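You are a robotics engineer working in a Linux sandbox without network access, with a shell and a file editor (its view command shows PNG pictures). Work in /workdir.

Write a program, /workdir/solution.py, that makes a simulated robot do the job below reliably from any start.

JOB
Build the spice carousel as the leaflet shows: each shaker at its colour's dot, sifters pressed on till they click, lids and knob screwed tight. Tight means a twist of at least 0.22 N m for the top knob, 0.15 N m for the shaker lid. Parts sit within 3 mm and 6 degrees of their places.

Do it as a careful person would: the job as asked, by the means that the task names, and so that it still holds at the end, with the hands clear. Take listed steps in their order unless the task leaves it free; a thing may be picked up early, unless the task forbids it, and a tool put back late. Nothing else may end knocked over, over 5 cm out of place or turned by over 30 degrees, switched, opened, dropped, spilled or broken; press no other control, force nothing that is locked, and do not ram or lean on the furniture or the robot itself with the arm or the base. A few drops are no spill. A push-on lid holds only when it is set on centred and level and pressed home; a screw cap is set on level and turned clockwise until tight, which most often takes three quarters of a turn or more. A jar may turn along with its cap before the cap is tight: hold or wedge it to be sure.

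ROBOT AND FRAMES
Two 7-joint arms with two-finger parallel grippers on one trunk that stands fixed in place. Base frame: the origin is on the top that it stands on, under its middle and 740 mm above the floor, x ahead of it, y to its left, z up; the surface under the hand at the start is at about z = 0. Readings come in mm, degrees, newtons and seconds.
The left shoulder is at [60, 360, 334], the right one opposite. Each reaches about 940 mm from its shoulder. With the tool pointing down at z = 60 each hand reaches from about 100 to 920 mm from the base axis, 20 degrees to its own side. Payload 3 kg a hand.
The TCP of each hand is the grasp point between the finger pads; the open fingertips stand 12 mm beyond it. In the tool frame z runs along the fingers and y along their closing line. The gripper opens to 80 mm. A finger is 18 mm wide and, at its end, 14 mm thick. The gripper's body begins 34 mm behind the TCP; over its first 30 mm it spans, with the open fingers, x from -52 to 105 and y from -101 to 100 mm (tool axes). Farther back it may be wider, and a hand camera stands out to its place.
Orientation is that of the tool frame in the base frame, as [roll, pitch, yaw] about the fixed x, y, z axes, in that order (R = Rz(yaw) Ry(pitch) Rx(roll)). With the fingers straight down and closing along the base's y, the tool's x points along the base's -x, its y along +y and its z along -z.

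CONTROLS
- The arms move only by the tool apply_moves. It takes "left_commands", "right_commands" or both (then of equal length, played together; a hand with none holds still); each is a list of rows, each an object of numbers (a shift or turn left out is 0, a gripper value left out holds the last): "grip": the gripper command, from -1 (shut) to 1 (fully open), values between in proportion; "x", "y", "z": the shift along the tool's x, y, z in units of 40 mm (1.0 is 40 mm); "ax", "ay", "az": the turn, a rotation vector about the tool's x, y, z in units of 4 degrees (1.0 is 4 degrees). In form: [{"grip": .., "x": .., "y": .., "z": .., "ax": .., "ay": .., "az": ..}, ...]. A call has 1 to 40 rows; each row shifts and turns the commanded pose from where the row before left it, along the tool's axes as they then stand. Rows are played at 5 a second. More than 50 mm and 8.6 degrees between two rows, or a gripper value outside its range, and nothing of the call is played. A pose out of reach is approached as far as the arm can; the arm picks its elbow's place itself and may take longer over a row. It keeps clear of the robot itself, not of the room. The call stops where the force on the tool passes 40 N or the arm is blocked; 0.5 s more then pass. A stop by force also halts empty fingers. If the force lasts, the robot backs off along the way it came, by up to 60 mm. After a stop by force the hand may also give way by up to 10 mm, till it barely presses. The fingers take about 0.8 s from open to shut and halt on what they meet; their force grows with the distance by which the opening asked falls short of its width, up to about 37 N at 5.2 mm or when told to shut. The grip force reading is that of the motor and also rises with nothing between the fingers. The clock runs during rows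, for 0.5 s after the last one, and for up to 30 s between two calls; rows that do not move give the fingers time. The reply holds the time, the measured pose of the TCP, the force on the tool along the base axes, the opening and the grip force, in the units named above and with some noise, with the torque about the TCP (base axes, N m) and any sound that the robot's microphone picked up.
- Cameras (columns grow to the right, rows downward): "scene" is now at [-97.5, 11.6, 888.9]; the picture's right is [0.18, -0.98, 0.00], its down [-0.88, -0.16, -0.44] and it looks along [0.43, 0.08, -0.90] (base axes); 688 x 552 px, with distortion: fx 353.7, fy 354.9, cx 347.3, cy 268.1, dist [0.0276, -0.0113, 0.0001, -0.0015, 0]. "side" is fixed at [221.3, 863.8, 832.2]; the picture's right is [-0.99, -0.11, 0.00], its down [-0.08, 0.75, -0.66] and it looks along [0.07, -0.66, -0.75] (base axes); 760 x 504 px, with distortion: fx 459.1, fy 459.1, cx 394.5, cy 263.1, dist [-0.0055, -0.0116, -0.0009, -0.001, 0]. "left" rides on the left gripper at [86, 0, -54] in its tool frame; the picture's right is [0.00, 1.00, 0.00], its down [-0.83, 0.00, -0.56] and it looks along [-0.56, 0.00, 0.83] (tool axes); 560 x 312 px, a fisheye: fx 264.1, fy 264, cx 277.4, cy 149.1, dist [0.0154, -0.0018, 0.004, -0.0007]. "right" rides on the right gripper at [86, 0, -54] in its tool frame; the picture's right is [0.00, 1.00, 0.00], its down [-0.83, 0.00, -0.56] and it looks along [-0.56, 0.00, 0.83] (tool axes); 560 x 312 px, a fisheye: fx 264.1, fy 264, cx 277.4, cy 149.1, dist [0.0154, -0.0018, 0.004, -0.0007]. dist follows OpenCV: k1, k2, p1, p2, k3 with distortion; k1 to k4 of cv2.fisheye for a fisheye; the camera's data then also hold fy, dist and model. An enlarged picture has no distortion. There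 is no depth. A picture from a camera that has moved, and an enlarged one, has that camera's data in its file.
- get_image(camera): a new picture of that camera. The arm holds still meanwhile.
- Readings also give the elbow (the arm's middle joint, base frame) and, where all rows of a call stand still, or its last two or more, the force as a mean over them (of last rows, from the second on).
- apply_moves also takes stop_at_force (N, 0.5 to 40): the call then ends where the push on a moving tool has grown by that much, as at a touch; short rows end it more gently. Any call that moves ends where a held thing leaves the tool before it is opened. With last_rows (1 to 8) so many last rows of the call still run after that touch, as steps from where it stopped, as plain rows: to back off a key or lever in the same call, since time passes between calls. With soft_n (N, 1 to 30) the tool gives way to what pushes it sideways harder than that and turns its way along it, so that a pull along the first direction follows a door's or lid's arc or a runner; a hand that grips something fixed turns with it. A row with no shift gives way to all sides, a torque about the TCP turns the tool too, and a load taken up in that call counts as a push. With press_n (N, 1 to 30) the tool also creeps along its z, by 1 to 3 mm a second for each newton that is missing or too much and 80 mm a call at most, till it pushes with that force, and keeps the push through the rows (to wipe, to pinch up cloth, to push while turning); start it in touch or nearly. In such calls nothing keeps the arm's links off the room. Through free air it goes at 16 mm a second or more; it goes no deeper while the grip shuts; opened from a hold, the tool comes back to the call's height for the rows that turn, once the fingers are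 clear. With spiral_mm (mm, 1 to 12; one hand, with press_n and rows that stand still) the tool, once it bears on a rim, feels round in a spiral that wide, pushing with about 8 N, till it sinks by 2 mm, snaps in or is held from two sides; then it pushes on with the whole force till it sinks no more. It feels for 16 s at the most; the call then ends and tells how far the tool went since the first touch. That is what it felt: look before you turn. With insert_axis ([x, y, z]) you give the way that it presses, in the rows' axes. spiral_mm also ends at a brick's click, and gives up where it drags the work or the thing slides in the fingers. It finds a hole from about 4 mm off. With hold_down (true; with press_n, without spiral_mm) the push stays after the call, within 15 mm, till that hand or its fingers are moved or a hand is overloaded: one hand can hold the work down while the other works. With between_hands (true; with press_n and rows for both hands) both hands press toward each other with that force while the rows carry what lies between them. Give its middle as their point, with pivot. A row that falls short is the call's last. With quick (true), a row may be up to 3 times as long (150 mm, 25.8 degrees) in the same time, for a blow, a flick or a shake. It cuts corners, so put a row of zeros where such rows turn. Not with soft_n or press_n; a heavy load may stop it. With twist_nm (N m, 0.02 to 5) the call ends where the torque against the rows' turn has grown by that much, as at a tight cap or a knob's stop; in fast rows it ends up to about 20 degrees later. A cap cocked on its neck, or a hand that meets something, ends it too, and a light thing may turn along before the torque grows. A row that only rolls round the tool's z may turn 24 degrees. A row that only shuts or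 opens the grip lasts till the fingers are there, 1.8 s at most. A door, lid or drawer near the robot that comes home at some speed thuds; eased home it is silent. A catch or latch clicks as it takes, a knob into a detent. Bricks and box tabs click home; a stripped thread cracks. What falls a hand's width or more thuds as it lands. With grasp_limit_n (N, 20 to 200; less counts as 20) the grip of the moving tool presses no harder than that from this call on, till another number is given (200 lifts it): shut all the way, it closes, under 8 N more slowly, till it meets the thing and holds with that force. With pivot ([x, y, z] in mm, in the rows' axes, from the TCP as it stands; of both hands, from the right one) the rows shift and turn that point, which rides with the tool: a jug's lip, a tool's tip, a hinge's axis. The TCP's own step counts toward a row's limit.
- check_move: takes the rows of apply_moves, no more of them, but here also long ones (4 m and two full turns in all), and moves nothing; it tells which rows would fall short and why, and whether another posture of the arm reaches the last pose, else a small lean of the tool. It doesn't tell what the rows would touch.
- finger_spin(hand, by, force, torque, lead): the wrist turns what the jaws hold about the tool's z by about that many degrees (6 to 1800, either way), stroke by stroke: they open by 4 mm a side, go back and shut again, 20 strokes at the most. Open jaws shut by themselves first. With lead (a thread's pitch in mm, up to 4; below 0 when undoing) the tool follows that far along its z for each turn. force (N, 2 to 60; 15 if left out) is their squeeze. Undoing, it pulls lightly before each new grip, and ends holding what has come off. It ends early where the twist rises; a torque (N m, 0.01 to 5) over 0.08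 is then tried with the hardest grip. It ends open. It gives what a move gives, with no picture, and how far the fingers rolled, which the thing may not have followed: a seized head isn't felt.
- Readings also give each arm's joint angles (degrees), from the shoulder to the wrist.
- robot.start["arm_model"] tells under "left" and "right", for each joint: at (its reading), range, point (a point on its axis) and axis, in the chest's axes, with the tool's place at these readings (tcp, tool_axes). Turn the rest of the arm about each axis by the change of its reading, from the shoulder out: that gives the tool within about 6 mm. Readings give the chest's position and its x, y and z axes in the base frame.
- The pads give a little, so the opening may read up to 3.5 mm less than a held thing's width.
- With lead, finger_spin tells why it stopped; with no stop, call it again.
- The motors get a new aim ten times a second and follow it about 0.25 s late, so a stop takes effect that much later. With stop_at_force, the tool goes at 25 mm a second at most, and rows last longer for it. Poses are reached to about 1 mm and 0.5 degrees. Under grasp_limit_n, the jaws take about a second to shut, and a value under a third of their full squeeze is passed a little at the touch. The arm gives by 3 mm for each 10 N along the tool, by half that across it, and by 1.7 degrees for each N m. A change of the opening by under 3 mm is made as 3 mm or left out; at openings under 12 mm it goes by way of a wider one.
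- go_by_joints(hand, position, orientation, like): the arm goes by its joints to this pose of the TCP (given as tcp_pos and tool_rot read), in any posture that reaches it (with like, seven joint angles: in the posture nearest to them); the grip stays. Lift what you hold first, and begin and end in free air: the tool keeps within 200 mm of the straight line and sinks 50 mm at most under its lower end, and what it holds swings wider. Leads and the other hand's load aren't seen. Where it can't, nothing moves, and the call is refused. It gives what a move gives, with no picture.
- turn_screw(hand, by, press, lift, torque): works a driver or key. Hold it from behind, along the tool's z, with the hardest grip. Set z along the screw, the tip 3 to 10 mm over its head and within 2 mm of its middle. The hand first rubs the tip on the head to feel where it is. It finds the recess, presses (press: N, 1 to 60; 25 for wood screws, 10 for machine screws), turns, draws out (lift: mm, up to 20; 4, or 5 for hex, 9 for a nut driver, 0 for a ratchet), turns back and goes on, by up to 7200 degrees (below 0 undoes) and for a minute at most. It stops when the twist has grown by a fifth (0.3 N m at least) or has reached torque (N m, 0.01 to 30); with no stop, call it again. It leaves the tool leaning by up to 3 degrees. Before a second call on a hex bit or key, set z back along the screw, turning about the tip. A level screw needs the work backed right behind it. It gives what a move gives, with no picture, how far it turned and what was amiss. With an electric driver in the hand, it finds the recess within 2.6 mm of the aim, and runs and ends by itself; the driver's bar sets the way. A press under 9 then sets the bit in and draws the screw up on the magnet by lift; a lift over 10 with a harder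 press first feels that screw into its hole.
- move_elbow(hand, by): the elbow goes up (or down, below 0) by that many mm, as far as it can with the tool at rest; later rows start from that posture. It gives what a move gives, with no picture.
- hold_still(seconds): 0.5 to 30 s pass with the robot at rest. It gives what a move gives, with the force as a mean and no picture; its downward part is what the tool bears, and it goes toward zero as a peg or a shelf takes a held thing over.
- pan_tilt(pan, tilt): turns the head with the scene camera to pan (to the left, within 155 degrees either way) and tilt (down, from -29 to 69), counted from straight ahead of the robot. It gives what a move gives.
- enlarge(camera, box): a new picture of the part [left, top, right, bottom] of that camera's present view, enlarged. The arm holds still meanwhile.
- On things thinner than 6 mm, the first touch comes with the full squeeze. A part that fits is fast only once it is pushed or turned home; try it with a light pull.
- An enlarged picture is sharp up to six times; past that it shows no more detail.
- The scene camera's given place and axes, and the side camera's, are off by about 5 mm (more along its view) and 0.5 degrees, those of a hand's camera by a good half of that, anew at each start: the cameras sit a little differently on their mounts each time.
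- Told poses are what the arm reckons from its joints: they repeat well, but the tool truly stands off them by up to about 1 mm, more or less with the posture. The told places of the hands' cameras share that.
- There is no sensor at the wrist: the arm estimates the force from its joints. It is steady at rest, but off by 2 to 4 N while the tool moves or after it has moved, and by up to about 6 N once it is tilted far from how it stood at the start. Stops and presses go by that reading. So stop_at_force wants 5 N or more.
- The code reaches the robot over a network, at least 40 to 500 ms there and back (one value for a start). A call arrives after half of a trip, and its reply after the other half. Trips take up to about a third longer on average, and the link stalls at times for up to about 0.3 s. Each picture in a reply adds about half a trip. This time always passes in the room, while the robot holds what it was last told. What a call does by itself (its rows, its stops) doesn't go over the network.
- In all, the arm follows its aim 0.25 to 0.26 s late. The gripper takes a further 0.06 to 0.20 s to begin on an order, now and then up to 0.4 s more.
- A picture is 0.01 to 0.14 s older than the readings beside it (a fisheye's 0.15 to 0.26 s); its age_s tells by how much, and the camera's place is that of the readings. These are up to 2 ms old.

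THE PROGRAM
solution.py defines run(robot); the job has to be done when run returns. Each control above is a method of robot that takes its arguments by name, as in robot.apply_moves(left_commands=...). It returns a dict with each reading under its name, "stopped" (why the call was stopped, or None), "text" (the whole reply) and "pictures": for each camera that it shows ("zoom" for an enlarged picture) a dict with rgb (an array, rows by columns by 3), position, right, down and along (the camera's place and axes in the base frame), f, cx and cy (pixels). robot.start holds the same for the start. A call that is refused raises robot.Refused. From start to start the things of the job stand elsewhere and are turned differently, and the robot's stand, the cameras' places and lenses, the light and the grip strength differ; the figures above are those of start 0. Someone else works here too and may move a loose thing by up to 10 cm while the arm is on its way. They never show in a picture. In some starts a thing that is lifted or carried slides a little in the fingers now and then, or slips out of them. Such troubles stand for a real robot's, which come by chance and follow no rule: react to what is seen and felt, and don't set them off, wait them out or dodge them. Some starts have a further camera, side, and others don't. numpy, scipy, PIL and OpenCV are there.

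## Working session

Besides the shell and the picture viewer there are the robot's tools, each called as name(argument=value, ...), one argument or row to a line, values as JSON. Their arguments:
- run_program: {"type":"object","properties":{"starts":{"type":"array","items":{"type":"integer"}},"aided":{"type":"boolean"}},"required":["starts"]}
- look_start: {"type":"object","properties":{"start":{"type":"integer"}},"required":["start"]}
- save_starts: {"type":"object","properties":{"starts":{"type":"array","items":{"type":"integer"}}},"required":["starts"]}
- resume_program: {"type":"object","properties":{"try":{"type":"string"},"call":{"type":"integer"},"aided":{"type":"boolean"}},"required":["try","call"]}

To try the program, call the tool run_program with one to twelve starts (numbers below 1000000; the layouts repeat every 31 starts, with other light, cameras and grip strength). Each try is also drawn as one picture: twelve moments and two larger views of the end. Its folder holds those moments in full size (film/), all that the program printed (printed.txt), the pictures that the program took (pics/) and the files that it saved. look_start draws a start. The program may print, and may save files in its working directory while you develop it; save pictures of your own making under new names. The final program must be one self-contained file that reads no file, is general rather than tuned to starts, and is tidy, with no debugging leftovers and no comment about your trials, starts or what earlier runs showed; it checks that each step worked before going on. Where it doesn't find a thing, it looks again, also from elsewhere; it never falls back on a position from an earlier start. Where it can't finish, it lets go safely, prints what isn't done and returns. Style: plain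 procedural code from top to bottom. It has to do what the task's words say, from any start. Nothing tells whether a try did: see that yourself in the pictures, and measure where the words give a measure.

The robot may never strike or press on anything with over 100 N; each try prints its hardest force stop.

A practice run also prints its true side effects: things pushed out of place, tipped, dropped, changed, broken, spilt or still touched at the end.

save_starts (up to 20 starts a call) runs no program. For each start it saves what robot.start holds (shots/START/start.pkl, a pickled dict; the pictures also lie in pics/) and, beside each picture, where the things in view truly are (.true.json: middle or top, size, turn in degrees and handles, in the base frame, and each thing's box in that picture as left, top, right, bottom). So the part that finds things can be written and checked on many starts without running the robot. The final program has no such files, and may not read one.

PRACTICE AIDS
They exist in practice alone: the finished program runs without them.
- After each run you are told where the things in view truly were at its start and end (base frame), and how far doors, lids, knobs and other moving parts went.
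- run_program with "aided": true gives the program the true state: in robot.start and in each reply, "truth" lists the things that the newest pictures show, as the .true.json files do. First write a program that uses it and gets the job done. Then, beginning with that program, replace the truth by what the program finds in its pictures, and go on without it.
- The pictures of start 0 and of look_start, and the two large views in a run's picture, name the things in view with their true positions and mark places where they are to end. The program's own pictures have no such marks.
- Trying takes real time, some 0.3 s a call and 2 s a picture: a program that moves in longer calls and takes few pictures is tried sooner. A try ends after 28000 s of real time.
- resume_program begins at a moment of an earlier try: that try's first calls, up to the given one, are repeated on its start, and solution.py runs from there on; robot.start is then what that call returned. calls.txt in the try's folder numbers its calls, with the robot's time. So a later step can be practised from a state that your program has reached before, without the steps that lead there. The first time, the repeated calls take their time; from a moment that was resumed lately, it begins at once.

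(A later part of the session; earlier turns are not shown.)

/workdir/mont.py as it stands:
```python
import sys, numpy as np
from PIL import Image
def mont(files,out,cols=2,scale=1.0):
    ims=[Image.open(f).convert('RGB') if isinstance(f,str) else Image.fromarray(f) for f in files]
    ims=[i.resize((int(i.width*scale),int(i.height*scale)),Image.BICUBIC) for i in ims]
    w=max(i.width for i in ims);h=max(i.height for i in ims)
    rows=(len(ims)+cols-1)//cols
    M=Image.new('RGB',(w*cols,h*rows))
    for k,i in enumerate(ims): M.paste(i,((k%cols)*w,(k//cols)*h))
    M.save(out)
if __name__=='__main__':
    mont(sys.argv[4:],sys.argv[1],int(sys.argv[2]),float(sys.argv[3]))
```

```bash
cd /workdir && cat src/p5* src/p6*
```

```text
# ---------------------------------------------------------------- planning

@functools.cache
def hand_points(gap):
    """Points all over the hand, in the tool frame."""
    pieces = []
    for low, high in hand_boxes(gap):
        steps = [np.linspace(start, end, int(abs(end - start) / 13) + 2) for start, end in zip(low, high)]
        grid = np.stack(np.meshgrid(*steps), -1).reshape(-1, 3)
        pieces.append(grid[np.any(np.isclose(grid, low) | np.isclose(grid, high), 1)])
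    return np.vstack(pieces)


@functools.cache
def part_points(kind):
    """Points on a part's sides and underside, in its own frame."""
    pieces = []
    for half, radius, bottom, top in BODY[kind]:
        rim = outline(half, radius, int(radius / 2) + 6)[0]
        pieces += [rim + [0, 0, height] for height in np.linspace(bottom, top, int((top - bottom) / 15) + 2)]
        pieces += [rim * share + [0, 0, bottom] for share in np.arange(0, 1, 14 / (half + radius))]
    return np.vstack(pieces)


def other_hand(hand):
    return HANDS[hand == 'left']


def obstacles(hand, near, *ignored):
    """The room, the other arm and the things round a point, or all things if that is None."""
    around = [thing for thing in things if not any(thing is other for other in ignored)
              and (near is None or apart(place_of(thing), near) < 230 + RADIUS[thing['kind']])]
    return solids_of(around) + room + hands[other_hand(hand)]['parked']


def clearance(hand, joints, points, solids):
    """The least room that the forearm and these points of the tool have in a posture."""
    pose, bones, _ = forward(hand, joints)
    arm = np.vstack([np.linspace(bones[3], bones[4], 6), carry(pose, [0, 0, -215])])
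    away = distance(np.vstack([arm, carry(pose, points)]), solids)
    return min(away[:7].min() - 62, away[7:].min())


def ease(hand, poses, points, solids, floor=0.0):
    """The least room that the arm and these points of the tool have in the poses.

    A joint near its limit counts as little room. The search ends once it is under the floor.
    """
    joints, least = None, 40.0
    for pose in poses:
        joints, spare = posture(hand, pose, joints)
        least = min(least, 2.5 * (spare - 2))
        if least > floor:
            least = min(least, clearance(hand, joints, points, solids))
        if least <= floor:
            break
    return least


def hands_for(point):
    """The hands that may reach a point, the better placed one first."""
    def awkwardness(hand):
        return abs(apart(point, hands[hand]['shoulder']) - 540) - 110 * (bot.get('working') == hand)

    return sorted((hand for hand in HANDS if apart(point, hands[hand]['shoulder']) < 940), key=awkwardness)


def opening(kind):
    return GRIP[kind][1] + 13


def grasps(hand, thing, lean):
    """(ease, tool pose) for taking a thing with this lean, the best first."""
    kind, slant = thing['kind'], np.radians(lean)
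    height = max(GRIP[kind][0], 12 * np.cos(slant) + 9.5 * abs(np.sin(slant)) + 1.3)
    solids, points, ways = obstacles(hand, place_of(thing), thing), hand_points(opening(kind)), []
    swing = bearing(place_of(thing) - hands[hand]['shoulder'])
    for heading in bearing(thing['pose'][:3, 0]) + np.arange(0, 360, 10):
        pose = hand_pose([*place_of(thing)[:2], height], heading, lean)
        worth = ease(hand, [pose], points, solids)
        if worth > 0:
            loaded = np.vstack([points, carry(inverse(pose) @ thing['pose'], part_points(kind))])
            out = pose @ shift(z=-70)
            worth = min(worth, ease(hand, [pose @ shift(z=-30), out, shift(z=50) @ out], loaded, solids))
        if worth > 0:
            ways.append((min(worth, 14) - abs(wrap(heading - swing - 180)) / 300, pose))
    return sorted(ways, key=lambda way: -way[0])


def seat_on(mate, kind, pocket=None):
    """The place of a part of this kind on the fitted part that bears it."""
    offset = shift(z=FIT[kind]['seat'])
    if pocket is not None:
        offset = turn(z=72 * pocket) @ shift(POCKET_RADIUS) @ offset
    return dict(FIT[kind], mate=mate, offset=offset)


def spot_at(point):
    """A place on the table, in the form of a seat."""
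    return dict(mate=None, offset=shift(*point[:2]), meets=0, rests=0, leans=ANY_LEAN)


def seat_pose(seat):
    return seat['mate']['pose'] @ seat['offset'] if seat['mate'] else seat['offset']


def lowest_pose(kind, grip, seat, angle):
    """The tool's pose with the part on the seat, turned by the angle, or as near as the rod allows."""
    pose = seat_pose(seat) @ turn(z=angle) @ inverse(grip)
    if seat['mate'] and kind in ('ring', 'rack'):
        pose[2, 3] = LOWEST_OVER_ROD
    return pose


def hover_height(seat):
    """How far above its seat a part is held for the last look."""
    return max(seat['meets'] + 40, 128 - seat_pose(seat)[2, 3])


def blind_heading(hand, point):
    """The heading over a point that lies beyond both ends of the wrist's roll."""
    arm = hands[hand]
    return bearing(point - arm['shoulder']) + np.sign(arm['axes'][6, 2]) * arm['limits'][6].mean()


def best_placing(hand, thing, grip, seat):
    """(ease, angle, free turn from there) of the best way to set a held part on a seat."""
    kind, goal = thing['kind'], seat_pose(seat)
    beneath = [part for part in fitted() if seat['mate'] and apart(place_of(part), goal[:3, 3]) < 10]
    solids, points = obstacles(hand, goal[:3, 3], thing, *beneath), hand_points(opening(kind))
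    if not seat['mate']:
        points = np.vstack([points, carry(grip, part_points(kind))])
    angles, eases = np.arange(0, -360, -90 if seat['mate'] and kind == 'shaker' else -10), []
    for angle in angles:
        pose = lowest_pose(kind, grip, seat, angle)
        hover = shift(z=hover_height(seat)) @ goal @ turn(z=angle) @ inverse(grip)
        eases.append(min(ease(hand, [pose, shift(z=30) @ pose, hover], points, solids), 14))
    ways = []
    for index, angle in enumerate(angles):
        worth, stroke = eases[index], 0
        if 'pitch' in seat:
            while stroke < seat['stroke'] and eases[(index + stroke // 10 + 1) % 36] > 3:
                stroke += 10
            worth = (min(worth, 3) + 7 * stroke / seat['stroke']) * (stroke >= 30 and worth > 3)
        if kind == 'rack' and worth > 8:
            worth += abs(wrap(bearing(goal[:3, 0]) + angle - blind_heading('right', goal[:3, 3]), 72)) / 2
        ways.append((worth, angle, stroke))
    return max(ways)


def plan_carry(thing, seats):
    """(hand, grasp, seat) by which a thing best gets to one of the seats, or None."""
    best = (1.5, None)
    for lean in seats[0]['leans']:
        for hand in hands_for(place_of(thing)):
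            ways = grasps(hand, thing, lean)[:12 if thing['kind'] == 'shaker' else 1]
            for seat, (worth, grasp) in itertools.product(seats, ways):
                if worth > best[0]:
                    worth = min(worth, best_placing(hand, thing, inverse(grasp) @ thing['pose'], seat)[0])
                if worth > best[0]:
                    best = (worth, (hand, grasp, seat))
                if best[0] > 7.5:
                    return best[1]
    return best[1]


def berth(kind):
    """How far from the carousel's axis a loose part has to stand."""
    return RADIUS[kind] + (RADIUS['foot'] + 20 if kind in ('ring', 'rack') else RADIUS['rack'] + 32)


def free_spots(thing):
    """Places where a thing can be put down out of the way and taken up again with ease."""
    kind, places = thing['kind'], bot['table']['places']
    others = solids_of(other for other in things if other is not thing)
    space = distance(places + [0, 0, 5], others + room) - RADIUS[kind]
    reach = apart(places, hands['right' if COUNT[kind] > 1 else 'left']['shoulder'])
    cost = apart(places, place_of(thing)) + 4 * np.maximum(abs(reach - 540) - 110, 0) + 4 * np.maximum(70 - space, 0)
    fit = (bot['table']['bare'] > RADIUS[kind]) & (space > 25) & (apart(places, place_of(thing)) > 50)
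    if kind != 'foot':
        fit &= apart(places, bot['site']) > berth(kind) + 15
    spots = []
    while fit.any() and len(spots) < 10:
        spot = places[np.where(fit, cost, np.inf).argmin()]
        fit &= apart(places, spot) > 70
        spots.append(spot_at(spot))
    return spots


def choose_site(foot):
    """Where to build: in reach of both hands, clear of the room, with the fewest things to move."""
    places = np.vstack([place_of(foot), bot['table']['places']])
    left, right = (apart(places, hands[hand]['shoulder']) for hand in HANDS)
    lack = np.max([325 - left, left - 620, 460 - right, right - 650, 195 - distance(places + [0, 0, 130], room),
                   0 * left], 0)
    cost = lack / 5 + (apart(places, place_of(foot)) > 0) + abs(right - 560) / 300
    for thing in loose():
        if thing is not foot:
            cost += apart(places, place_of(thing)) < berth(thing['kind'])
    return places[cost.argmin()] * [1, 1, 0]


def polar(hand, pose):
    """A tool pose as reach and swing from the shoulder, height, roll and lean."""
    way = pose[:3, 3] - hands[hand]['shoulder']
    roll = wrap(heading_of(pose) - bearing(way) - 180)
    joint = np.sign(hands[hand]['axes'][6, 2]) * posture(hand, pose)[0][6]
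    return np.array([length(way[:2]), bearing(way), pose[2, 3], joint + wrap(roll - joint), lean_of(pose)])


def route(hand, goal, gap):
    """A way to the goal, clear of all that is known: the pose to rise to, and those to swing through."""
    start, load = hands[hand]['aim'], hands[hand]['load']
    points = hand_points(round(gap))
    if load:
        points = np.vstack([points, carry(load['grip'], part_points(load['thing']['kind']))])
    solids = obstacles(hand, None, load and load['thing'])
    ends = np.array([polar(hand, start), polar(hand, goal)])
    safe = HEIGHT['shaker'] + 22 + max(pose[2, 3] - carry(pose, points)[:, 2].min() for pose in (start, goal))
    enough = min(20, *(ease(hand, [pose], points, solids, -50) - 1.5 for pose in (start, goal)))
    best = (min(enough, 1), None)
    for rise, bulge in itertools.product((0, 40, 80, 130, 200), (0, -60, 60, -130, 130)):
        high = ends.copy()
        high[:, 2] = np.maximum(ends[:, 2], safe + rise)
        hops, stations = max(int(abs(ends[1, 1] - ends[0, 1]) / 60) + 1, 3 if bulge else 1), []
        for share in np.linspace(0, 1, hops + 1)[1:]:
            reach, swing, height, roll, lean = high[0] + share * (high[1] - high[0])
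            spot = hands[hand]['shoulder'] + (reach + bulge * np.sin(np.pi * share)) * towards(swing)
            stations.append(hand_pose([*spot[:2], height], swing + 180 + roll, lean))
        top, stations[-1] = (shift(z=up) @ pose for up, pose in zip(high[:, 2] - ends[:, 2], (start, goal)))
        upright_ways = [shift(z=up) @ pose for pose, height in zip((start, goal), high[:, 2] - ends[:, 2])
                        for up in np.arange(35, height, 35)]
        worth = ease(hand, upright_ways + stations, points, solids, best[0])
        postures = [posture(hand, top, joints_of(hand))[0]] + [posture(hand, pose)[0] for pose in stations]
        for before, after in zip(postures, postures[1:]):
            for joints in np.linspace(before, after, int(np.max(abs(after - before) / [4, 4, 4, 4, 8, 8, 10])) + 2):
                if worth > best[0]:
                    worth = min(worth, clearance(hand, joints, points, solids))
        if worth > best[0]:
            best = (worth, (top, stations))
        if worth >= enough:
            break
    if best[1] is None:
        raise Setback('no clear way for the %s hand' % hand)
    return best[1]


def view_pose(point, aside=0, only=None):
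    """A hand and a pose of it from which its camera looks down on a point of the table."""
    point = np.array([*point[:2], 25.0])
    for lean, hand in itertools.product((-25, -8, -42, 10), only or hands_for(point)):
        solids = obstacles(hand, None)
        for extra in (0, 30, -30, 60, -60, 90, -90, 135, -135, 180):
            heading = bearing(point - hands[hand]['shoulder']) + 180 + aside + extra
            eye = point + 330 * unit(towards(heading) * np.tan(np.radians(lean + 28)) + [0, 0, 1])
            pose = hand_pose(eye - carry(hand_pose((0, 0, 0), heading, lean), CAMERA_PLACE), heading, lean)
            sight = distance(np.linspace(point, eye, 24), room + hands[other_hand(hand)]['parked'])
            if sight.min() > min(sight[0], 25) / 3 and ease(hand, [pose], hand_points(60), solids, 25) > 25:
                return hand, pose
    return None, None


# ---------------------------------------------------------------- going about and looking

def check_load(hand):
    load = hands[hand]['load']
    if load and gap_of(hand) < GRIP[load['thing']['kind']][1] - 5:
        raise Setback('the %s has slipped out of the fingers' % load['thing']['kind'])


def check_move_done(hand):
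    check_load(hand)
    if bot['stopped']:
        raise Setback('the %s hand was %s' % (hand, bot['stopped']))


def go(hand, poses, gap=None, **options):
    """A move through free air."""
    move(hand, poses, gap, **options)
    check_move_done(hand)


def swing_to(hand, pose):
    """Goes to a pose by the joints, which keeps the elbow where the plans reckon with it.

    Where the robot refuses that, the way is halved, down to steps short enough for plain rows.
    """
    joints, step = posture(hand, pose)[0], inverse(tool(hand)) @ pose
    angles = Rotation.from_matrix(pose[:3, :3]).as_euler('xyz', degrees=True)
    try:
        call('go_by_joints', hand=hand, position=pose[:3, 3].tolist(), orientation=angles.tolist(), like=joints.tolist())
        note_aim(hand, pose)
    except bot['robot'].Refused:
        if length(step[:3, 3]) < 120 and length(rotation_vector(step)) < 45:
            move(hand, [pose], stride=36)
        else:
            swing_to(hand, forward(hand, (joints_of(hand) + joints) / 2)[0])
            swing_to(hand, pose)
    check_move_done(hand)


def cross_to(hand, goal, gap):
    """Takes a hand up, across and down to a pose."""
    top, stations = route(hand, goal, max(gap or 0, gap_of(hand)))
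    stride = 36 if hands[hand]['load'] else 48
    if top[2, 3] > hands[hand]['aim'][2, 3] + 3:
        go(hand, [top], stride=stride)
    for station in stations:
        swing_to(hand, station)
    go(hand, [goal], gap, stride=stride, rest=2)


def park(hand):
    goal = hand_pose(*PARK[hand])
    if length(tool(hand)[:3, 3] - goal[:3, 3]) > 15:
        if not room:
            go(hand, [shift(z=goal[2, 3] - tool(hand)[2, 3]) @ tool(hand)])
        cross_to(hand, goal, 80)


def travel(hand, goal, gap=None):
    """Takes a hand to a pose in free air, with the other one out of the way."""
    park(other_hand(hand))
    bot['working'] = hand
    step = inverse(hands[hand]['aim']) @ goal
    if length(step[:2, 3]) < 20 and length(rotation_vector(step)) < 8:
        go(hand, [goal], gap, stride=36, rest=2)
    else:
        cross_to(hand, goal, gap)
    if length(tool(hand)[:3, 3] - goal[:3, 3]) > 2:
        go(hand, [goal], rest=2)
    if length(tool(hand)[:3, 3] - goal[:3, 3]) > 6:
        raise Setback('the %s hand has not got where it should' % hand)


def look_round(point, aside=0, only=None):
    """Looks at the table round a point with a hand's camera."""
    hand, pose = view_pose(point, aside, only)
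    if hand:
        travel(hand, pose, 80)
        take_in(snap(hand, [*point[:2], 25], 175))


def park_both():
    for hand in HANDS:
        park(hand)


def look_from_head():
    park_both()
    for x, y in itertools.product((190, 520), (-380, -50, 280, 610)):
        take_in(scene_snap((x, y, 0), 230))


def search(found, hints):
    """Looks at the hinted places and then all over the table, from two sides, till found() holds."""
    table = bot['table']
    grid = [np.array([x, y, 0]) for x in np.linspace(130, table['back'] - 140, 3)
            for y in np.linspace(table['right'] + 110, table['left'] - 130, 6)]
    grid.sort(key=lambda place: apart(hints, place).min())
    for aside in (0, 100):
        for index, place in enumerate(list(hints) + grid):
            if found():
                return
            if index == len(hints) + 2:
                look_from_head()
            if not found():
                look_round(place, aside)
    if not found():
        raise Setback('a part is nowhere to be seen')


def confirm(thing, only=None):
    """Looks at a loose thing from near by. Gives it as it now stands, or None if it is not there."""
    for aside in (0, 100):
        began = bot['time_s']
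        look_round(place_of(thing), aside, only)
        same = [other for other in loose(thing['kind'])
                if other['seen'] > began and apart(place_of(other), place_of(thing)) < 30]
        if same:
            return min(same, key=lambda other: apart(place_of(other), place_of(thing)))
        if not any(other is thing for other in things):
            return None
    forget(thing)
    return None


def locate(hand, thing, reach, swing=0):
    """A close look at an upright thing near its known pose: its pose and how well that agrees."""
    kind, load = thing['kind'], hands[hand]['load']
    picture = snap(hand, carry(thing['pose'], [0, 0, 0.7 * RIMS[kind][0][1]]),
                   1.15 * max(RADIUS[kind], 0.55 * RIMS[kind][0][1]) + reach)
    screens = solids_of(other for other in things if other is not thing and other is not (load and load['thing'])
                        and apart(place_of(other), place_of(thing)) < 200)
    if load:
        screens += part_solids(load['thing']['kind'], tool(hand) @ load['grip'])
    bot['picture'] = picture
    return match_standing(picture, kind, thing['pose'], reach, swing, screens + room[2:])


def views_round(hand, mark):
    """Poses from which a hand's camera sees a part from several sides and distances."""
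    arm, top = hands[hand], top_of(mark['kind'], mark['pose'])
    middle = bearing(top - arm['shoulder']) + 180 + np.sign(arm['axes'][6, 2]) * arm['limits'][6].mean() / 2
    solids, views = obstacles(hand, None), []
    for roll, lean, height, aside in ((60, 0, 150, 20), (60, -15, 70, -20), (10, -15, 150, 0), (0, 0, 70, 20),
                                      (-50, -15, 100, -20), (-100, 0, 70, 0), (-100, -15, 150, -30)):
        poses = [hand_pose(top + [0, 0, height + extra] + aside * towards(middle + roll + 90), middle + roll, lean)
                 for extra in (0, 40, 80)]
        views += [pose for pose in poses if ease(hand, [pose], hand_points(80), solids, 15) > 15][:1]
    return views


def calibrate(hand):
    """Finds how the hand's camera sits on its mount, from several views of one part."""
    marks = sorted((thing for thing in loose() if thing['kind'] in ('ring', 'sifter', 'lid', 'knob')),
                   key=lambda thing: abs(apart(place_of(thing), hands[hand]['shoulder']) - 500)
                   + 60 * (thing['kind'] in ('lid', 'knob')) + 90 * (7 - len(views_round(hand, thing))))
    mark = marks and confirm(marks[bot['attempt'] % len(marks)], [hand])
    if not mark:
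        raise Setback('no part to check the camera on')
    top, views = top_of(mark['kind'], mark['pose']) * [0, 0, 1], []
    for pose in views_round(hand, mark):
        travel(hand, pose)
        seen, worth = locate(hand, mark, 8)
        if worth > 0.55:
            views.append((bot['picture'], carry(inverse(bot['picture']['camera']), seen[:3, 3] + top)))

    def misfit(values):
        errors = [values[:3] / 3, values[3:6] / 0.5, values[8:] / 1.0]
        for picture, seen in views:
            error = carry(inverse(mounted_camera(picture['tool'], picture['told'], values[:6])), values[6:] + top) - seen
            depth = error @ unit(seen)
            errors += [(error - depth * unit(seen)) / 0.12, [depth]]
        return np.concatenate(errors)

    fit = least_squares(misfit, np.r_[np.zeros(6), place_of(mark)])
    if len(views) < 5 or np.abs(fit.fun).max() > 6:
        raise Setback('the views of the %s do not agree' % mark['kind'])
    hands[hand]['mount'] = fit.x[:6]
    look_round(place_of(mark), 0, [hand])


def correct_head(overview, from_head):
    """Finds the head camera's error from parts that the hands have seen too, and takes it out."""
    eye = overview['camera'][:3, 3]
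    pairs = [(top_of(old['kind'], old['pose']), top_of(new['kind'], new['pose']))
             for old in from_head for new in loose(old['kind'])
             if new['seen'] > old['seen'] and apart(place_of(old), place_of(new)) < 28]

    def error_of(values):
        return shift(*(eye + values[:3])) @ turn(*values[3:]) @ shift(*-eye)

    def corrected(point, error):
        origin, end = carry(error, eye), carry(error, point)
        return origin + (end - origin) * (point[2] - origin[2]) / (end[2] - origin[2])

    def misfit(values):
        errors = [(corrected(old, error_of(values)) - new)[:2] / 1.5 for old, new in pairs]
        return np.concatenate([values[:3] / 6, values[3:] / 0.5] + errors)

    bot['head_error'] = error_of(least_squares(misfit, np.zeros(6), loss='soft_l1').x)
    for old in from_head:
        top = top_of(old['kind'], old['pose'])
        old['pose'] = shift(*(corrected(top, bot['head_error']) - top)) @ old['pose']
    map_room(dict(overview, camera=bot['head_error'] @ overview['camera']))


def find_all():
    """Looks for the parts that the robot itself hides from its head."""
    eye = np.array(bot['robot'].start['pictures']['scene']['position'])
    hints = [np.array([110.0, 0, 0])]
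    for hand in HANDS:
        shoulder = hands[hand]['shoulder']
        hints.append(shoulder * [1, 1, 0] + 230 * towards(bearing(shoulder - eye) / 2))
    search(lambda: all(len(loose(kind)) >= count for kind, count in COUNT.items()), hints)


def survey():
    """Maps the room and the parts, and finds the cameras' errors. Tells whether that worked."""
    if not persist(park_both):
        return False
    overview = scene_snap((450, 130, 0), 640)
    map_room(overview)
    look_from_head()
    from_head = list(things)
    if not all(persist(calibrate, hand) for hand in HANDS):
        return False
    correct_head(overview, from_head)
    return persist(find_all)
```

```bash
cd /workdir && cat src/p7* src/p8*
```

```text
# ---------------------------------------------------------------- handling parts

def fit_in_hand(picture, kind, pose, reach):
    """A held part's pose in a picture, free to have slid and swung between the fingers."""
    axes, middle = picture['tool'][:3, :3].T, picture['tool'][:3, 3]
    for swings in (np.arange(-28, 29, 4), np.arange(-3, 4, 1.5))[reach < 5:]:
        edges = edges_in_view(picture, kind, pose)
        poses = [nudged(pose, middle, np.r_[0, 0, 0, swing * axes[1]]) for swing in sorted(swings, key=abs)]
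        pose, step = coarse_match(picture, edges, poses, axes[[0, 2]], reach)
        reach = 2 * step
    freedom = [np.r_[3 * axes[0], 0, 0, 0], np.r_[0.3 * axes[1], 0, 0, 0], np.r_[2 * axes[2], 0, 0, 0],
               np.r_[0, 0, 0, 3 * axes[1]]]
    if SYMMETRY[kind]:
        freedom += [np.r_[0, 0, 0, 3 * pose[:3, 2]], np.r_[0, 0, 0, 0.5 * axes[0]]]
    edges = edges_in_view(picture, kind, pose)
    pose = refine([(picture, edges)], pose, freedom, 0.5)
    return pose, agreement(picture, pose, edges)


def snap_load(hand, kind, pose):
    height = RIMS[kind][0][1]
    return snap(hand, carry(pose, [0, 0, height / 2]), 1.15 * max(RADIUS[kind], height / 2) + 8)


def look_in_hand(hand):
    """Measures anew how the part sits in the fingers, against the look that it had when taken."""
    load = hands[hand]['load']
    kind, pose = load['thing']['kind'], tool(hand) @ load['grip'] @ inverse(load['bias'])
    picture = snap_load(hand, kind, pose)
    seen, worth = fit_in_hand(picture, kind, pose, 2)
    if worth < 0.88 * load['worth']:
        seen, worth = max((seen, worth), fit_in_hand(picture, kind, pose, 12), key=lambda fit: fit[1])
    if worth < 0.6 * load['worth']:
        raise Setback('the %s does not sit in the fingers as it should' % kind)
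    load['grip'] = inverse(tool(hand)) @ seen @ load['bias']


def take(hand, thing, grasp):
    kind, (_, width) = thing['kind'], GRIP[thing['kind']]
    travel(hand, grasp @ shift(z=-70), opening(kind))
    pose, worth = locate(hand, thing, 8, SYMMETRY[kind] / 8)
    if worth < 0.5 or apart(pose[:3, 3], place_of(thing)) > 7:
        raise Setback('the %s is no longer where it was' % kind)
    if pose[2, 3] < 4:
        pose[2, 3] = 0
    lead = HEIGHT[kind] - grasp[2, 3] + 22
    grasp, thing['pose'] = shift(*(pose[:3, 3] - place_of(thing) * [1, 1, 0])) @ grasp, pose
    go(hand, [grasp @ shift(z=-lead)])
    go(hand, [grasp], stop_at_force=10, rest=1)
    go(hand, [], 0)
    if abs(gap_of(hand) - width) > 3.5:
        raise Setback('the fingers have missed the %s' % kind)
    across = unit(tool(hand)[:3, 1] * [1, 1, 0])
    pose = shift(*across * (across @ (tool(hand)[:3, 3] - pose[:3, 3]))) @ pose
    picture = snap_load(hand, kind, pose)
    seen, worth = fit_in_hand(picture, kind, pose, 2)
    if SYMMETRY[kind]:
        pose = pose @ turn(z=bearing((inverse(pose) @ seen)[:3, 0]))
    hands[hand]['load'] = dict(thing=thing, grip=inverse(tool(hand)) @ pose, bias=inverse(seen) @ pose, worth=worth)
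    go(hand, [shift(z=6) @ tool(hand), shift(z=6) @ tool(hand) @ shift(z=-64)], stride=20)


def let_go(hand, rise=65):
    """Opens the fingers where they stand and draws the hand up."""
    load, hands[hand]['load'] = hands[hand]['load'], None
    move(hand, [], min(gap_of(hand) + 13, 80) if load is None else opening(load['thing']['kind']))
    go(hand, [shift(z=rise) @ tool(hand)], stride=24, rest=2)


def read_dots(picture, rack):
    """For each spice, the number of the pocket with its dot; None if a dot is hidden."""
    dots = [rack['pose'] @ turn(z=72 * pocket) @ shift(DOT_RADIUS, 0, 30) for pocket in range(5)]
    screens = picture['hand'] + solids_of(thing for thing in things if thing is not rack)
    if not visible(picture, np.array([dot[:3, 3] for dot in dots]), screens + part_solids('rack', rack['pose'])).all():
        return None
    table = table_colour(picture)
    shades = [shade(colour_round(picture, dot, 3, 0), table) for dot in dots]
    return {name: pocket for pocket, name in nearest_spices(shades, DOTS, list(DOTS)).items()}


def follow_carousel(hand, reach=8):
    """Looks where the carousel stands now and moves what is known of its parts along."""
    base = (fitted('rack') or fitted('foot'))[0]
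    pose, worth = locate(hand, base, reach, min(reach, SYMMETRY[base['kind']] / 2))
    if worth < 0.42:
        raise Setback('the carousel is not where it was')
    pose[2, 3] = base['pose'][2, 3]
    change = pose @ inverse(base['pose'])
    for part in fitted():
        part['pose'] = change @ part['pose']


def height_over(hand, seat):
    """How far the held part is above its seat."""
    return (tool(hand) @ hands[hand]['load']['grip'])[2, 3] - seat_pose(seat)[2, 3]


def downwards(hand):
    return (-tool(hand)[2, :3]).tolist()


def bring(hand, seat):
    """Sets the held part on its seat, or over the rod. Tells how far the hand can turn it there."""
    load = hands[hand]['load']
    kind, mate = load['thing']['kind'], seat['mate']
    worth, angle, stroke = best_placing(hand, load['thing'], load['grip'], seat)
    if worth <= 0:
        raise Setback('no room to set the %s down' % kind)

    def above(height):
        return shift(z=height) @ seat_pose(seat) @ turn(z=angle) @ inverse(load['grip'])

    for attempt in range(3):
        travel(hand, above(hover_height(seat)))
        look_in_hand(hand)
        if mate and kind != 'rack':
            follow_carousel(hand)
        if mate and mate['kind'] not in ('foot', 'rack'):
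            pose, worth = locate(hand, mate, 4, SYMMETRY[mate['kind']] / 15)
            if worth < 0.42:
                raise Setback('the %s is not where it was' % mate['kind'])
            mate['pose'] = pose
        go(hand, [above(seat['meets'] + 12)], stride=24, rest=2)
        look_in_hand(hand)
        lowest = lowest_pose(kind, load['grip'], seat, angle)
        if ease(hand, [lowest], hand_points(opening(kind)), obstacles(hand, lowest[:3, 3], load['thing'], *[
                part for part in fitted() if mate and apart(place_of(part), lowest[:3, 3]) < 20])) <= 0:
            raise Setback('the %s has slid too far in the fingers' % kind)
        go(hand, [above(seat['meets'] + 4)], rest=2)
        least = lowest[2, 3] - above(0)[2, 3]
        goal = least or seat['rests'] - 2
        move(hand, [above(goal)], stride=3, stop_at_force=7)
        check_load(hand)
        if mate and height_over(hand, seat) > least + seat['rests'] + 2 and (attempt or kind != 'shaker'):
            move(hand, [], rest=5, press_n=8, spiral_mm=3, insert_axis=downwards(hand))
            check_load(hand)
            if height_over(hand, seat) < seat['meets'] - 2:
                move(hand, [shift(z=goal - height_over(hand, seat)) @ tool(hand)], stop_at_force=8)
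        if height_over(hand, seat) < least + seat['rests'] + 2:
            return stroke
        go(hand, [shift(z=25) @ tool(hand)], stride=15)
    raise Setback('the %s will not go onto its place' % kind)


def put_down(hand, spot):
    thing = hands[hand]['load']['thing']
    bring(hand, spot)
    thing['pose'] = upright(tool(hand) @ hands[hand]['load']['grip'])
    thing['pose'][2, 3] = 0
    let_go(hand)


def press_home(hand, limit):
    """Pushes straight down in small steps till a click is heard or the force reaches the limit."""
    bot['heard'], step, steps = '', shift(*1.4 * np.array(downwards(hand))), 0
    while steps < 18 and bot[hand + '_wrist_force'][2] < limit and not clicked():
        steps += 1
        if call('apply_moves', **{hand + '_commands': rows_through(np.eye(4), [step], 40)})['stopped']:
            break
    hands[hand]['aim'] = tool(hand)
    if not bot['stopped']:
        move(hand, [shift(z=max(bot[hand + '_wrist_force'][2], 0) / 3.3) @ tool(hand)])
    return clicked()


def clicked():
    return 'snap' in bot['heard'] or 'click' in bot['heard']


def press_sifter(hand, seat):
    """Presses the sifter on, first in the grip and then, if need be, with the shut fingertips."""
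    home = press_home(hand, 22)
    let_go(hand, 65 if home else 28)
    if not home:
        slant = lean_of(tool(hand))
        touch = hand_pose(seat_pose(seat)[:3, 3] + [0, 0, HEIGHT['sifter'] + 1.5], heading_of(tool(hand)), slant)
        touch = touch @ shift(-9 * np.sign(slant), 0, -12)
        go(hand, [shift(z=8) @ touch], 0, rest=4)
        go(hand, [touch], rest=1, stride=4)
        home = press_home(hand, 33)
        go(hand, [shift(z=50) @ tool(hand)], opening('sifter'), rest=2)
    return home


def swing_round(hand, centre, angle, sink=0.0, **options):
    """Turns the tool about the vertical through a point, anticlockwise, sinking as it goes."""
    start, count = hands[hand]['aim'], int(abs(angle) / 8.2) + 1
    return move(hand, [shift(z=-sink * share) @ spun(start, centre, angle * share)
                       for share in np.linspace(0, 1, count + 1)[1:]], **options)


def twist(hand):
    """The torque against a clockwise turn, as a mean of two readings."""
    first = bot[hand + '_moment'][2]
    return (first + call('hold_still', seconds=0.5)[hand + '_moment'][2]) / 2


def turn_stroke(hand, centre, seat, stroke):
    """One clockwise stroke with a light push. Tells whether the thread has become tight."""
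    heading, left = heading_of(tool(hand)), stroke
    go(hand, [shift(z=-1.5) @ hands[hand]['aim']])
    while left > 3:
        stopped = swing_round(hand, centre, -left, seat['pitch'] * left / 360, twist_nm=0.75 * seat['torque'])
        check_load(hand)
        if not stopped:
            break
        left = stroke + 20 - (heading - heading_of(tool(hand)) + 20) % 360
        for _ in range(int(min(left + 6, 16) / 2)):
            if twist(hand) > seat['torque']:
                return True
            swing_round(hand, centre, -2)
            left -= 2
    return False


def screw_down(hand, seat, stroke):
    """Turns the held knob or lid clockwise, stroke by stroke, till it is tight."""
    load, start = hands[hand]['load'], tool(hand)
    kind, centre = load['thing']['kind'], (start @ load['grip'])[:3, 3]
    for _ in range(int(360 * ((seat['rests'] + 2) / seat['pitch'] + 1) / stroke) + 1):
        if turn_stroke(hand, centre, seat, stroke):
            return
        start = shift(z=tool(hand)[2, 3] - start[2, 3]) @ start
        move(hand, [], opening(kind))
        swing_round(hand, centre, (heading_of(start) - heading_of(tool(hand))) % 360)
        move(hand, [start], rest=1)
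        go(hand, [], 0)
    raise Setback('the %s turns without getting tight' % kind)


# ---------------------------------------------------------------- the job

def recover():
    """Frees the hands after a setback: what is still held is put down, and they rise."""
    for hand in HANDS:
        load = hands[hand]['load']
        hands[hand]['aim'] = tool(hand)
        if load and gap_of(hand) < GRIP[load['thing']['kind']][1] - 5:
            forget(load['thing'])
            bot['last seen'] = tool(hand)[:3, 3] * [1, 1, 0]
            hands[hand]['load'] = load = None
        if load:
            go(hand, [shift(z=30) @ tool(hand)], stride=15)
            spots = [spot for spot in free_spots(load['thing'])
                     if best_placing(hand, load['thing'], load['grip'], spot)[0] > 4]
            if not spots:
                raise Setback('no free spot for the %s' % load['thing']['kind'])
            put_down(hand, spots[0])
        elif tool(hand)[2, 3] < 200:
            move(hand, [], min(max(gap_of(hand) + 13, 40), 80))
            move(hand, [tool(hand) @ shift(z=-50)], stride=20)


def persist(step, *arguments):
    """Carries out a step, and after a setback frees the hands and tries again. Tells whether it worked."""
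    for attempt in range(7):
        try:
            if attempt:
                recover()
            bot['attempt'] = attempt
            step(*arguments)
            return True
        except (Setback, bot['robot'].Refused) as setback:
            print('%.0f s: %s' % (bot['time_s'], setback))
    return False


def fresh(kind, key):
    """The loose part of this kind that the key ranks first, just seen from near by."""
    for _ in range(4):
        search(lambda: loose(kind), [bot.get('last seen', place_of(things[0]))])
        thing = min(loose(kind), key=key)
        bot['last seen'] = place_of(thing)
        thing = confirm(thing)
        if thing:
            return thing
    raise Setback('the %s cannot be made out' % kind)


def carry_to(thing, spots):
    plan = spots and plan_carry(thing, spots)
    if not plan:
        raise Setback('no way to take the %s' % thing['kind'])
    hand, grasp, spot = plan
    take(hand, thing, grasp)
    put_down(hand, spot)


def stand_foot():
    """Step 1: the foot stands where both hands can work on it, with nothing in the way."""
    if bot['site'] is None:
        bot['site'] = choose_site(fresh('foot', lambda thing: thing['blur']))
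    for _ in range(14):
        look_round(bot['site'])
        crowd = [thing for thing in loose() if thing['kind'] != 'foot'
                 and apart(place_of(thing), bot['site']) < berth(thing['kind']) - 4]
        for thing in sorted(crowd, key=lambda thing: -HEIGHT[thing['kind']])[:1]:
            thing = confirm(thing)
            if thing:
                carry_to(thing, free_spots(thing))
        if not crowd:
            foot = fresh('foot', lambda thing: thing['blur'])
            if apart(place_of(foot), bot['site']) < 8:
                foot.update(fitted=True, pose=shift(*place_of(foot)[:2]))
                return
            carry_to(foot, [spot_at(bot['site'])])
    raise Setback('the place for the carousel is not clear yet')


def check_seated(hand, thing, seat):
    """Looks whether a part sits on its seat, and notes it as fitted."""
    kind, goal = thing['kind'], seat_pose(seat)
    thing['pose'] = goal
    pose, worth = locate(hand, thing, 4, {'rack': 36, 'shaker': 6}.get(kind, 0))
    if worth < 0.42 or apart(pose[:3, 3], goal[:3, 3]) > 3.5 or abs(pose[2, 3] - goal[2, 3]) > 2.5:
        forget(thing)
        bot['last seen'] = goal[:3, 3] * [1, 1, 0]
        raise Setback('the %s does not sit on its place' % kind)
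    pose[2, 3] = goal[2, 3]
    thing.update(pose=pose, fitted=True, mate=seat['mate'])


def open_seats(thing):
    kind = thing['kind']
    if kind == 'shaker':
        rack, shakers = fitted('rack')[0], loose('shaker')
        names = [name for name in SPICES if name not in [shaker['spice'] for shaker in fitted('shaker')]]
        spices = nearest_spices([shaker['shade'] for shaker in shakers], SPICES, names)
        thing['spice'] = spices.get([shaker is thing for shaker in shakers].index(True))
        return [seat_on(rack, kind, rack['pockets'][thing['spice']])] if thing['spice'] else []
    bearer = {'ring': 'foot', 'rack': 'foot', 'sleeve': 'rack', 'knob': 'sleeve', 'sifter': 'shaker', 'lid': 'sifter'}
    return [seat_on(mate, kind) for mate in fitted(bearer[kind])
            if not any(part['mate'] is mate for part in fitted(kind))]


def fit_next(kind):
    """Takes a loose part of this kind to its seat and fixes it there."""
    for _ in range(3):
        thing = fresh(kind, lambda thing: apart(place_of(thing), bot['site']))
        seats = open_seats(thing)
        plan = seats and plan_carry(thing, seats)
        if plan:
            break
        carry_to(thing, free_spots(thing))
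    else:
        raise Setback('no way to bring the %s to its place' % kind)
    hand, grasp, seat = plan
    if kind == 'rack':
        grip = inverse(grasp) @ thing['pose']
        travel(hand, shift(z=100) @ lowest_pose(kind, grip, seat, best_placing(hand, thing, grip, seat)[1]))
        follow_carousel(hand)
    take(hand, thing, grasp)
    stroke = bring(hand, seat)
    if kind == 'sifter':
        if not press_sifter(hand, seat):
            print('the sifter has not clicked')
    else:
        if stroke:
            screw_down(hand, seat, stroke)
        if kind == 'lid':
            swing_round(hand, seat_pose(seat)[:3, 3], 5.5)
        let_go(hand)
    check_seated(hand, thing, seat)


def find_dots():
    rack = fitted('rack')[0]
    for aside in (0, 60, -60, 120):
        hand, pose = view_pose(place_of(rack), aside)
        travel(hand, pose, 80)
        follow_carousel(hand, 36)
        rack['pockets'] = read_dots(bot['picture'], rack)
        if rack['pockets']:
            return
    raise Setback('the dots cannot all be seen')


def build():
    """Goes through the leaflet's steps, as far as they can be done."""
    if not (fitted() or persist(stand_foot)):
        return
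    for kind in FIT:
        if kind == 'shaker' and not fitted(kind) and not persist(find_dots):
            return
        while len(fitted(kind)) < COUNT[kind]:
            if not persist(fit_next, kind):
                return


def withdraw():
    recover()
    park_both()


def run(robot):
    set_up(robot)
    if survey():
        build()
    if not persist(withdraw):
        for hand in HANDS:
            move(hand, [], 80)
    for kind, count in COUNT.items():
        if len(fitted(kind)) < count:
            print('not done: %d x %s' % (count - len(fitted(kind)), kind))
```

```bash
cd /workdir && cat dev/build.py dev/debug.py dev/mk dev/ev dev/show dev/ed.py dev/off.py; ls runs | tail -30; nproc
```

```text
#!/usr/bin/env python3
"""build.py [extra files...]: concatenates src/p*.py (+ extras) into solution.py"""
import glob, sys
parts = sorted(glob.glob('/workdir/src/p*.py')) + sys.argv[1:]
text = ''.join(open(f).read() for f in parts).rstrip('\n') + '\n'
compile(text, 'solution.py', 'exec')
open('/workdir/solution.py', 'w').write(text)
print(len(text.splitlines()), 'lines')


# ================================================================ development logging
import pickle, os, time, traceback
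np.set_printoptions(precision=1, suppress=True, linewidth=200)
DBG = dict(n=0, depth=0)
def log(*a):
    with open('log.txt', 'a') as f: print('%6.1f c%d' % (bot.get('time_s', 0), DBG.get('calls', 0)), ' ' * DBG['depth'], *a, file=f)
def ps(pose): return '(%.1f %.1f %.1f y%.1f t%.1f)' % (*pose[:3, 3], bearing(pose[:3, 0]), tilt_of(pose))
def hs(pose): return '(%.1f %.1f %.1f h%.1f l%.1f)' % (*pose[:3, 3], heading_of(pose), lean_of(pose))
def keep(pic, name, items=(), **extra):
    DBG['n'] += 1
    d = {k: v for k, v in pic.items() if k not in ('field', 'rgb')}
    d.update(jpg=cv2.imencode('.jpg', pic['rgb'], [1, 93])[1], items=[(k, p.copy()) for k, p in items], **extra)
    pickle.dump(d, open('e%03d_%s.pkl' % (DBG['n'], name), 'wb'))
    return 'e%03d' % DBG['n']
def traced(name, before=None, after=None):
    inner = globals()[name]
    def outer(*a, **k):
        if before: log(name, before(*a, **k)); DBG['depth'] += 1
        try: r = inner(*a, **k)
        except Exception as e:
            if not getattr(e, 'logged', 0): log('!!', name, repr(e)[:300]); e.logged = 1
            raise
        finally:
            if before: DBG['depth'] -= 1
        if after: log(name, '->', after(r, *a, **k))
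        return r
    globals()[name] = outer
_call = call
def call(control, **k):
    r = _call(control, **k); DBG['calls'] = DBG.get('calls', 0) + 1
    std = ('time_s', 'left_', 'right_', 'chest', 'head', 'left joints', 'right joints', 'stopped in')
    rest = [l[:200] for l in r['text'].splitlines() if not l.startswith(std)] if control != 'enlarge' else []
    if r['stopped'] or rest:
        h = k.get('hand') or ('left' if 'left_commands' in k else 'right')
        log('  .', (r['stopped'] or '').split(';')[0].replace('the force on the tool changed by as much as was asked', 'touch')[11:170], rest or '', hs(tool(h)), 'F', r[h + '_wrist_force'], 'M', r[h + '_moment'], 'gap', gap_of(h))
    return r
def st(h): return '%s F%s M%s gap %s' % (hs(tool(h)), bot[h + '_wrist_force'], bot[h + '_moment'], gap_of(h))
traced('take_in', None, lambda r, p: keep(p, 'wide', [(t['kind'], t['pose']) for t in things], room=list(room), fitted=[(t['kind'], t['pose']) for t in fitted()]) + ' ' + ' '.join('%s(%.0f,%.0f)' % (t['kind'], *place_of(t)[:2]) for t in loose() if t['seen'] == bot['time_s'] and 'tool' in p) + ' | %d loose' % len(loose()))
traced('locate', None, lambda r, h, t, *a: '%s %s %s was %s w %.2f' % (keep(bot['picture'], t['kind'], [(t['kind'], r[0])], guess=t['pose'], others=[(o['kind'], o['pose']) for o in things if o is not t]), t['kind'], ps(r[0]), ps(t['pose']), r[1]))
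traced('fit_in_hand', None, lambda r, p, kind, pose, reach: '%s %s reach %s shift %s turn %s w %.2f' % (keep(p, 'held' + kind, [(kind, r[0])], guess=pose), kind, reach, (r[0][:3, 3] - pose[:3, 3]) @ p['tool'][:3, :3], rotation_vector(r[0] @ inverse(pose)) @ p['tool'][:3, :3], r[1]))
traced('calibrate', lambda h: h, lambda r, h: np.array2string(hands[h]['mount'], precision=2))
traced('correct_head', None, lambda r, o, f: '%s %s leaflet %s table %s' % (keep(o, 'overview', room=list(room)), ps(bot['head_error']), ps(inverse(room[2][0])), [float(bot['table'][k]) for k in ('back', 'right', 'left')]))
traced('choose_site', None, lambda r, f: '%s foot %s' % (r, place_of(f)))
traced('plan_carry', None, lambda r, t, s: '%s %s %s' % (t['kind'], place_of(t), r and (r[0], hs(r[1]), ps(seat_pose(r[2])))))
traced('fit_next', lambda k: '=========== ' + k)
traced('take', lambda h, t, g: h + ' ' + t['kind'], lambda r, h, *a: st(h))
traced('bring', lambda h, s: h, lambda r, h, s: 'stroke %s over %.1f off %s %s J %s' % (r, height_over(h, s), ((tool(h) @ hands[h]['load']['grip'])[:2, 3] - seat_pose(s)[:2, 3]), st(h), joints_of(h).round()))
traced('turn_stroke', None, lambda r, h, *a: '%s %s' % (r, st(h)))
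traced('twist', None, lambda r, h: '%.2f %s' % (r, hs(tool(h))))
traced('press_home', None, lambda r, h, l: '%s %s' % (r, st(h)))
traced('read_dots', None, lambda r, p, rack: '%s %s' % (r, [shade(colour_round(p, rack['pose'] @ turn(z=72 * k) @ shift(DOT_RADIUS, 0, 30), 3, 0), table_colour(p)).round(2).tolist() for k in range(5)]))
traced('open_seats', None, lambda r, t: '%s %s' % (t.get('spice'), t['shade'].round(2).tolist()) if t['kind'] == 'shaker' else len(r))
traced('recover', lambda: '')
traced('search', None, None); traced('travel', None, None); traced('check_seated', None, None)
_persist = persist
def persist(step, *a):
    pickle.dump((things, hands, room, {k: v for k, v in bot.items() if k not in ('robot', 'pictures', 'picture')}, DBG, bot['robot'].start), open('state_c%04d.pkl' % DBG.get('calls', 0), 'wb'))
    return _persist(step, *a)
RESUME = None
def restore(robot):
    t, h, r, b, d, start = pickle.load(open(RESUME, 'rb'))
    now = {k: v for k, v in robot.start.items() if k != 'pictures'}
    robot.start.update(start)
    things[:] = t; hands.update(h); room[:] = r; bot.update(b, robot=robot); bot.update(now); DBG.update(d)
_set_up, _survey = set_up, survey
def set_up(robot): restore(robot) if RESUME else _set_up(robot)
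def survey(): return RESUME or _survey()
_run = run
def run(robot):
    t0 = time.process_time()
    try: _run(robot)
    except Exception: log(traceback.format_exc()); raise
    log('END cpu %.0f' % (time.process_time() - t0), [(t['kind'], t.get('spice'), ps(t['pose'])) for t in fitted()])
_swing = swing_to
def swing_to(h, p):
    n = DBG.get('calls', 0); _swing(h, p)
    if DBG.get('calls', 0) > n + 1 or abs(joints_of(h)[2]) > 15: log('swing_to odd', hs(p), joints_of(h).round())
#!/bin/bash
# mk [run call]: builds the logging version, optionally resuming from a checkpoint
cd /workdir; python3 dev/build.py dev/debug.py
if [ -n "$1" ]; then f=$(ls /workdir/runs/$1*/state_c$(printf %04d $2).pkl); sed -i "s#^RESUME = None#RESUME = '$f'#" solution.py; echo $f; fi
#!/bin/bash
# ev RUN: notable events of a batch
for d in /workdir/runs/$1_*; do echo "== $(basename $d) $(tail -1 $d/log.txt | cut -c1-30)"; grep -a "!!\|Traceback\|Error\|odd\|crack\|blocked\|left the tool\|press_home -> False\|leant" $d/log.txt | cut -c1-${2:-170} | head -${3:-14}; done
#!/usr/bin/env python3
import sys
exec(open('/workdir/dev/off.py').read())
a=[x for x in sys.argv[2:] if x!='plain']
n=len(a); show(sys.argv[1],[int(x) for x in a],2 if n<=4 else 3 if n<=6 else 4,1 if n<=2 else .75 if n<=6 else .55,'plain' in sys.argv)
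import re, glob
def _where(pattern):
    hits = [f for f in sorted(glob.glob('/workdir/src/p*.py')) if re.search(pattern, open(f).read(), re.M)]
    assert len(hits) == 1, (pattern, hits)
    return hits[0]
def sub(old, new):
    path = _where(re.escape(old)); s = open(path).read()
    assert s.count(old) == 1, (path, old[:60], s.count(old))
    open(path, 'w').write(s.replace(old, new))
def subdef(name, new):
    path = _where(r'^def %s\(' % name); s = open(path).read()
    m = re.search(r'^def %s\(.*?(?=^def |^@|^# ---|\Z)' % name, s, re.S | re.M)
    open(path, 'w').write(s[:m.start()] + (new.strip('\n') + '\n\n\n' if new.strip() else '') + s[m.end():])
# offline helpers: loads the src parts as one namespace
import glob, pickle, sys, time, json
import numpy as np
np.set_printoptions(precision=2, suppress=True, linewidth=170)
for _f in sorted(glob.glob('/workdir/src/p*.py')):
    exec(compile(open(_f).read(), _f, 'exec'))
sys.path.insert(0, '/workdir')
from mont import mont
def oldpic(f, d=np.zeros(6), gap=80):
    p = pickle.load(open(f, 'rb')) if isinstance(f, str) else f
    R = np.c_[p['right'], p['down'], p['along']]; u, _, vt = np.linalg.svd(R)
    C = np.eye(4); C[:3, :3] = u @ vt; C[:3, 3] = p['position']
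    C = C @ shift(*d[:3]) @ turn(*d[3:])
    hand = []
    if 'tcp' in p:
        T = np.eye(4); T[:3, 3], T[:3, :3] = p['tcp']; hand = hand_solids(T, gap)
    return dict(rgb=p['rgb'], camera=C, f=p['f'], centre=np.array([p['cx'], p['cy']]), field=edge_field(p['rgb']), hand=hand)
def overlay(pic, items, scale=1.0):
    im = cv2.resize(pic['rgb'], None, fx=scale, fy=scale, interpolation=cv2.INTER_CUBIC)
    for kind, pose in items:
        pts = edges_in_view(pic, kind, pose)[0]
        for u in (project(pic, carry(pose, pts)) + 0.5) * scale - 0.5:
            cv2.circle(im, (int(u[0] * 16), int(u[1] * 16)), 14, (0, 255, 0), -1, cv2.LINE_AA, 4)
    return im
def startpic(s, cam='scene'):
    p = pickle.load(open('/workdir/shots/%d/start.pkl' % s, 'rb'))['pictures'].get(cam)
    if p is None: return None
    K = np.array([[p['f'], 0, p['cx']], [0, p['fy'], p['cy']], [0, 0, 1]]); K2 = K.copy(); K2[1, 1] = p['f']
    rgb = cv2.undistort(p['rgb'], K, np.array(p['dist']), None, K2)
    return picture_from(dict(p, rgb=rgb), told_camera(p), [])
def topview(pic, z=0, x=(-50, 900), y=(-750, 900), res=2.5):
    X, Y = np.meshgrid(np.arange(x[1], x[0], -res), np.arange(y[1], y[0], -res), indexing='ij')
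    return sample(pic['rgb'], project(pic, np.dstack([X, Y, 0 * X + z])))
def truth_of(s):
    seen = {}
    for f in glob.glob(f'/workdir/shots/{s}/pics/*.true.json'):
        for t in json.load(open(f))['things']: seen[(t['name'], tuple(t['centre']))] = t
    short = {'carousel foot': 'foot', 'glide ring': 'ring', 'jar rack': 'rack', 'handle sleeve': 'sleeve', 'top knob': 'knob', 'shaker lid': 'lid', 'sifter': 'sifter'}
    return [(short.get(n, 'shaker'), n.split()[0], np.array(c[:2]), t['yaw']) for (n, c), t in seen.items()]
def survey_of(s):
    d = pickle.load(open(sorted(glob.glob('/workdir/runs/*_start%d/survey.pkl' % s))[-1], 'rb'))
    for p in d['pics']: p['field'] = edge_field(p['rgb'])
    return d
def load(f):
    f = sorted(glob.glob(f))[-1]; p = pickle.load(open(f, 'rb'))
    p['rgb'] = cv2.imdecode(p['jpg'], 1); p['field'] = edge_field(p['rgb']); return p
def show(run, numbers, cols=3, scale=0.75, plain=False):
    ims = []
    for n in numbers:
        p = load('/workdir/runs/%s*/e%03d_*.pkl' % (run, n)); im = p['rgb'].copy()
        for kind, pose in ([] if plain else p['items']):
            pts = edges_in_view(p, kind, pose)[0][::2]
            for u in project(p, carry(pose, pts)): cv2.circle(im, (int(u[0] * 16), int(u[1] * 16)), 16, (0, 255, 0), -1, cv2.LINE_AA, 4)
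        cv2.putText(im, str(n), (5, 25), 0, 0.9, (255, 255, 0), 2); ims.append(im)
    mont(ims, '/workdir/v/a.png', cols, scale)
007_start6
008_start6
009_start6
010_start6
011_start6
012_start6
013_start6
014_start0
014_start13
014_start2
014_start3
014_start5
014_start8
015_start6
016_start0
016_start2
016_start6
017_start1
017_start4
017_start6
018_start0
018_start1
018_start2
018_start3
018_start5
018_start6
018_start7
018_start8
019_start6
020_start6
2
```

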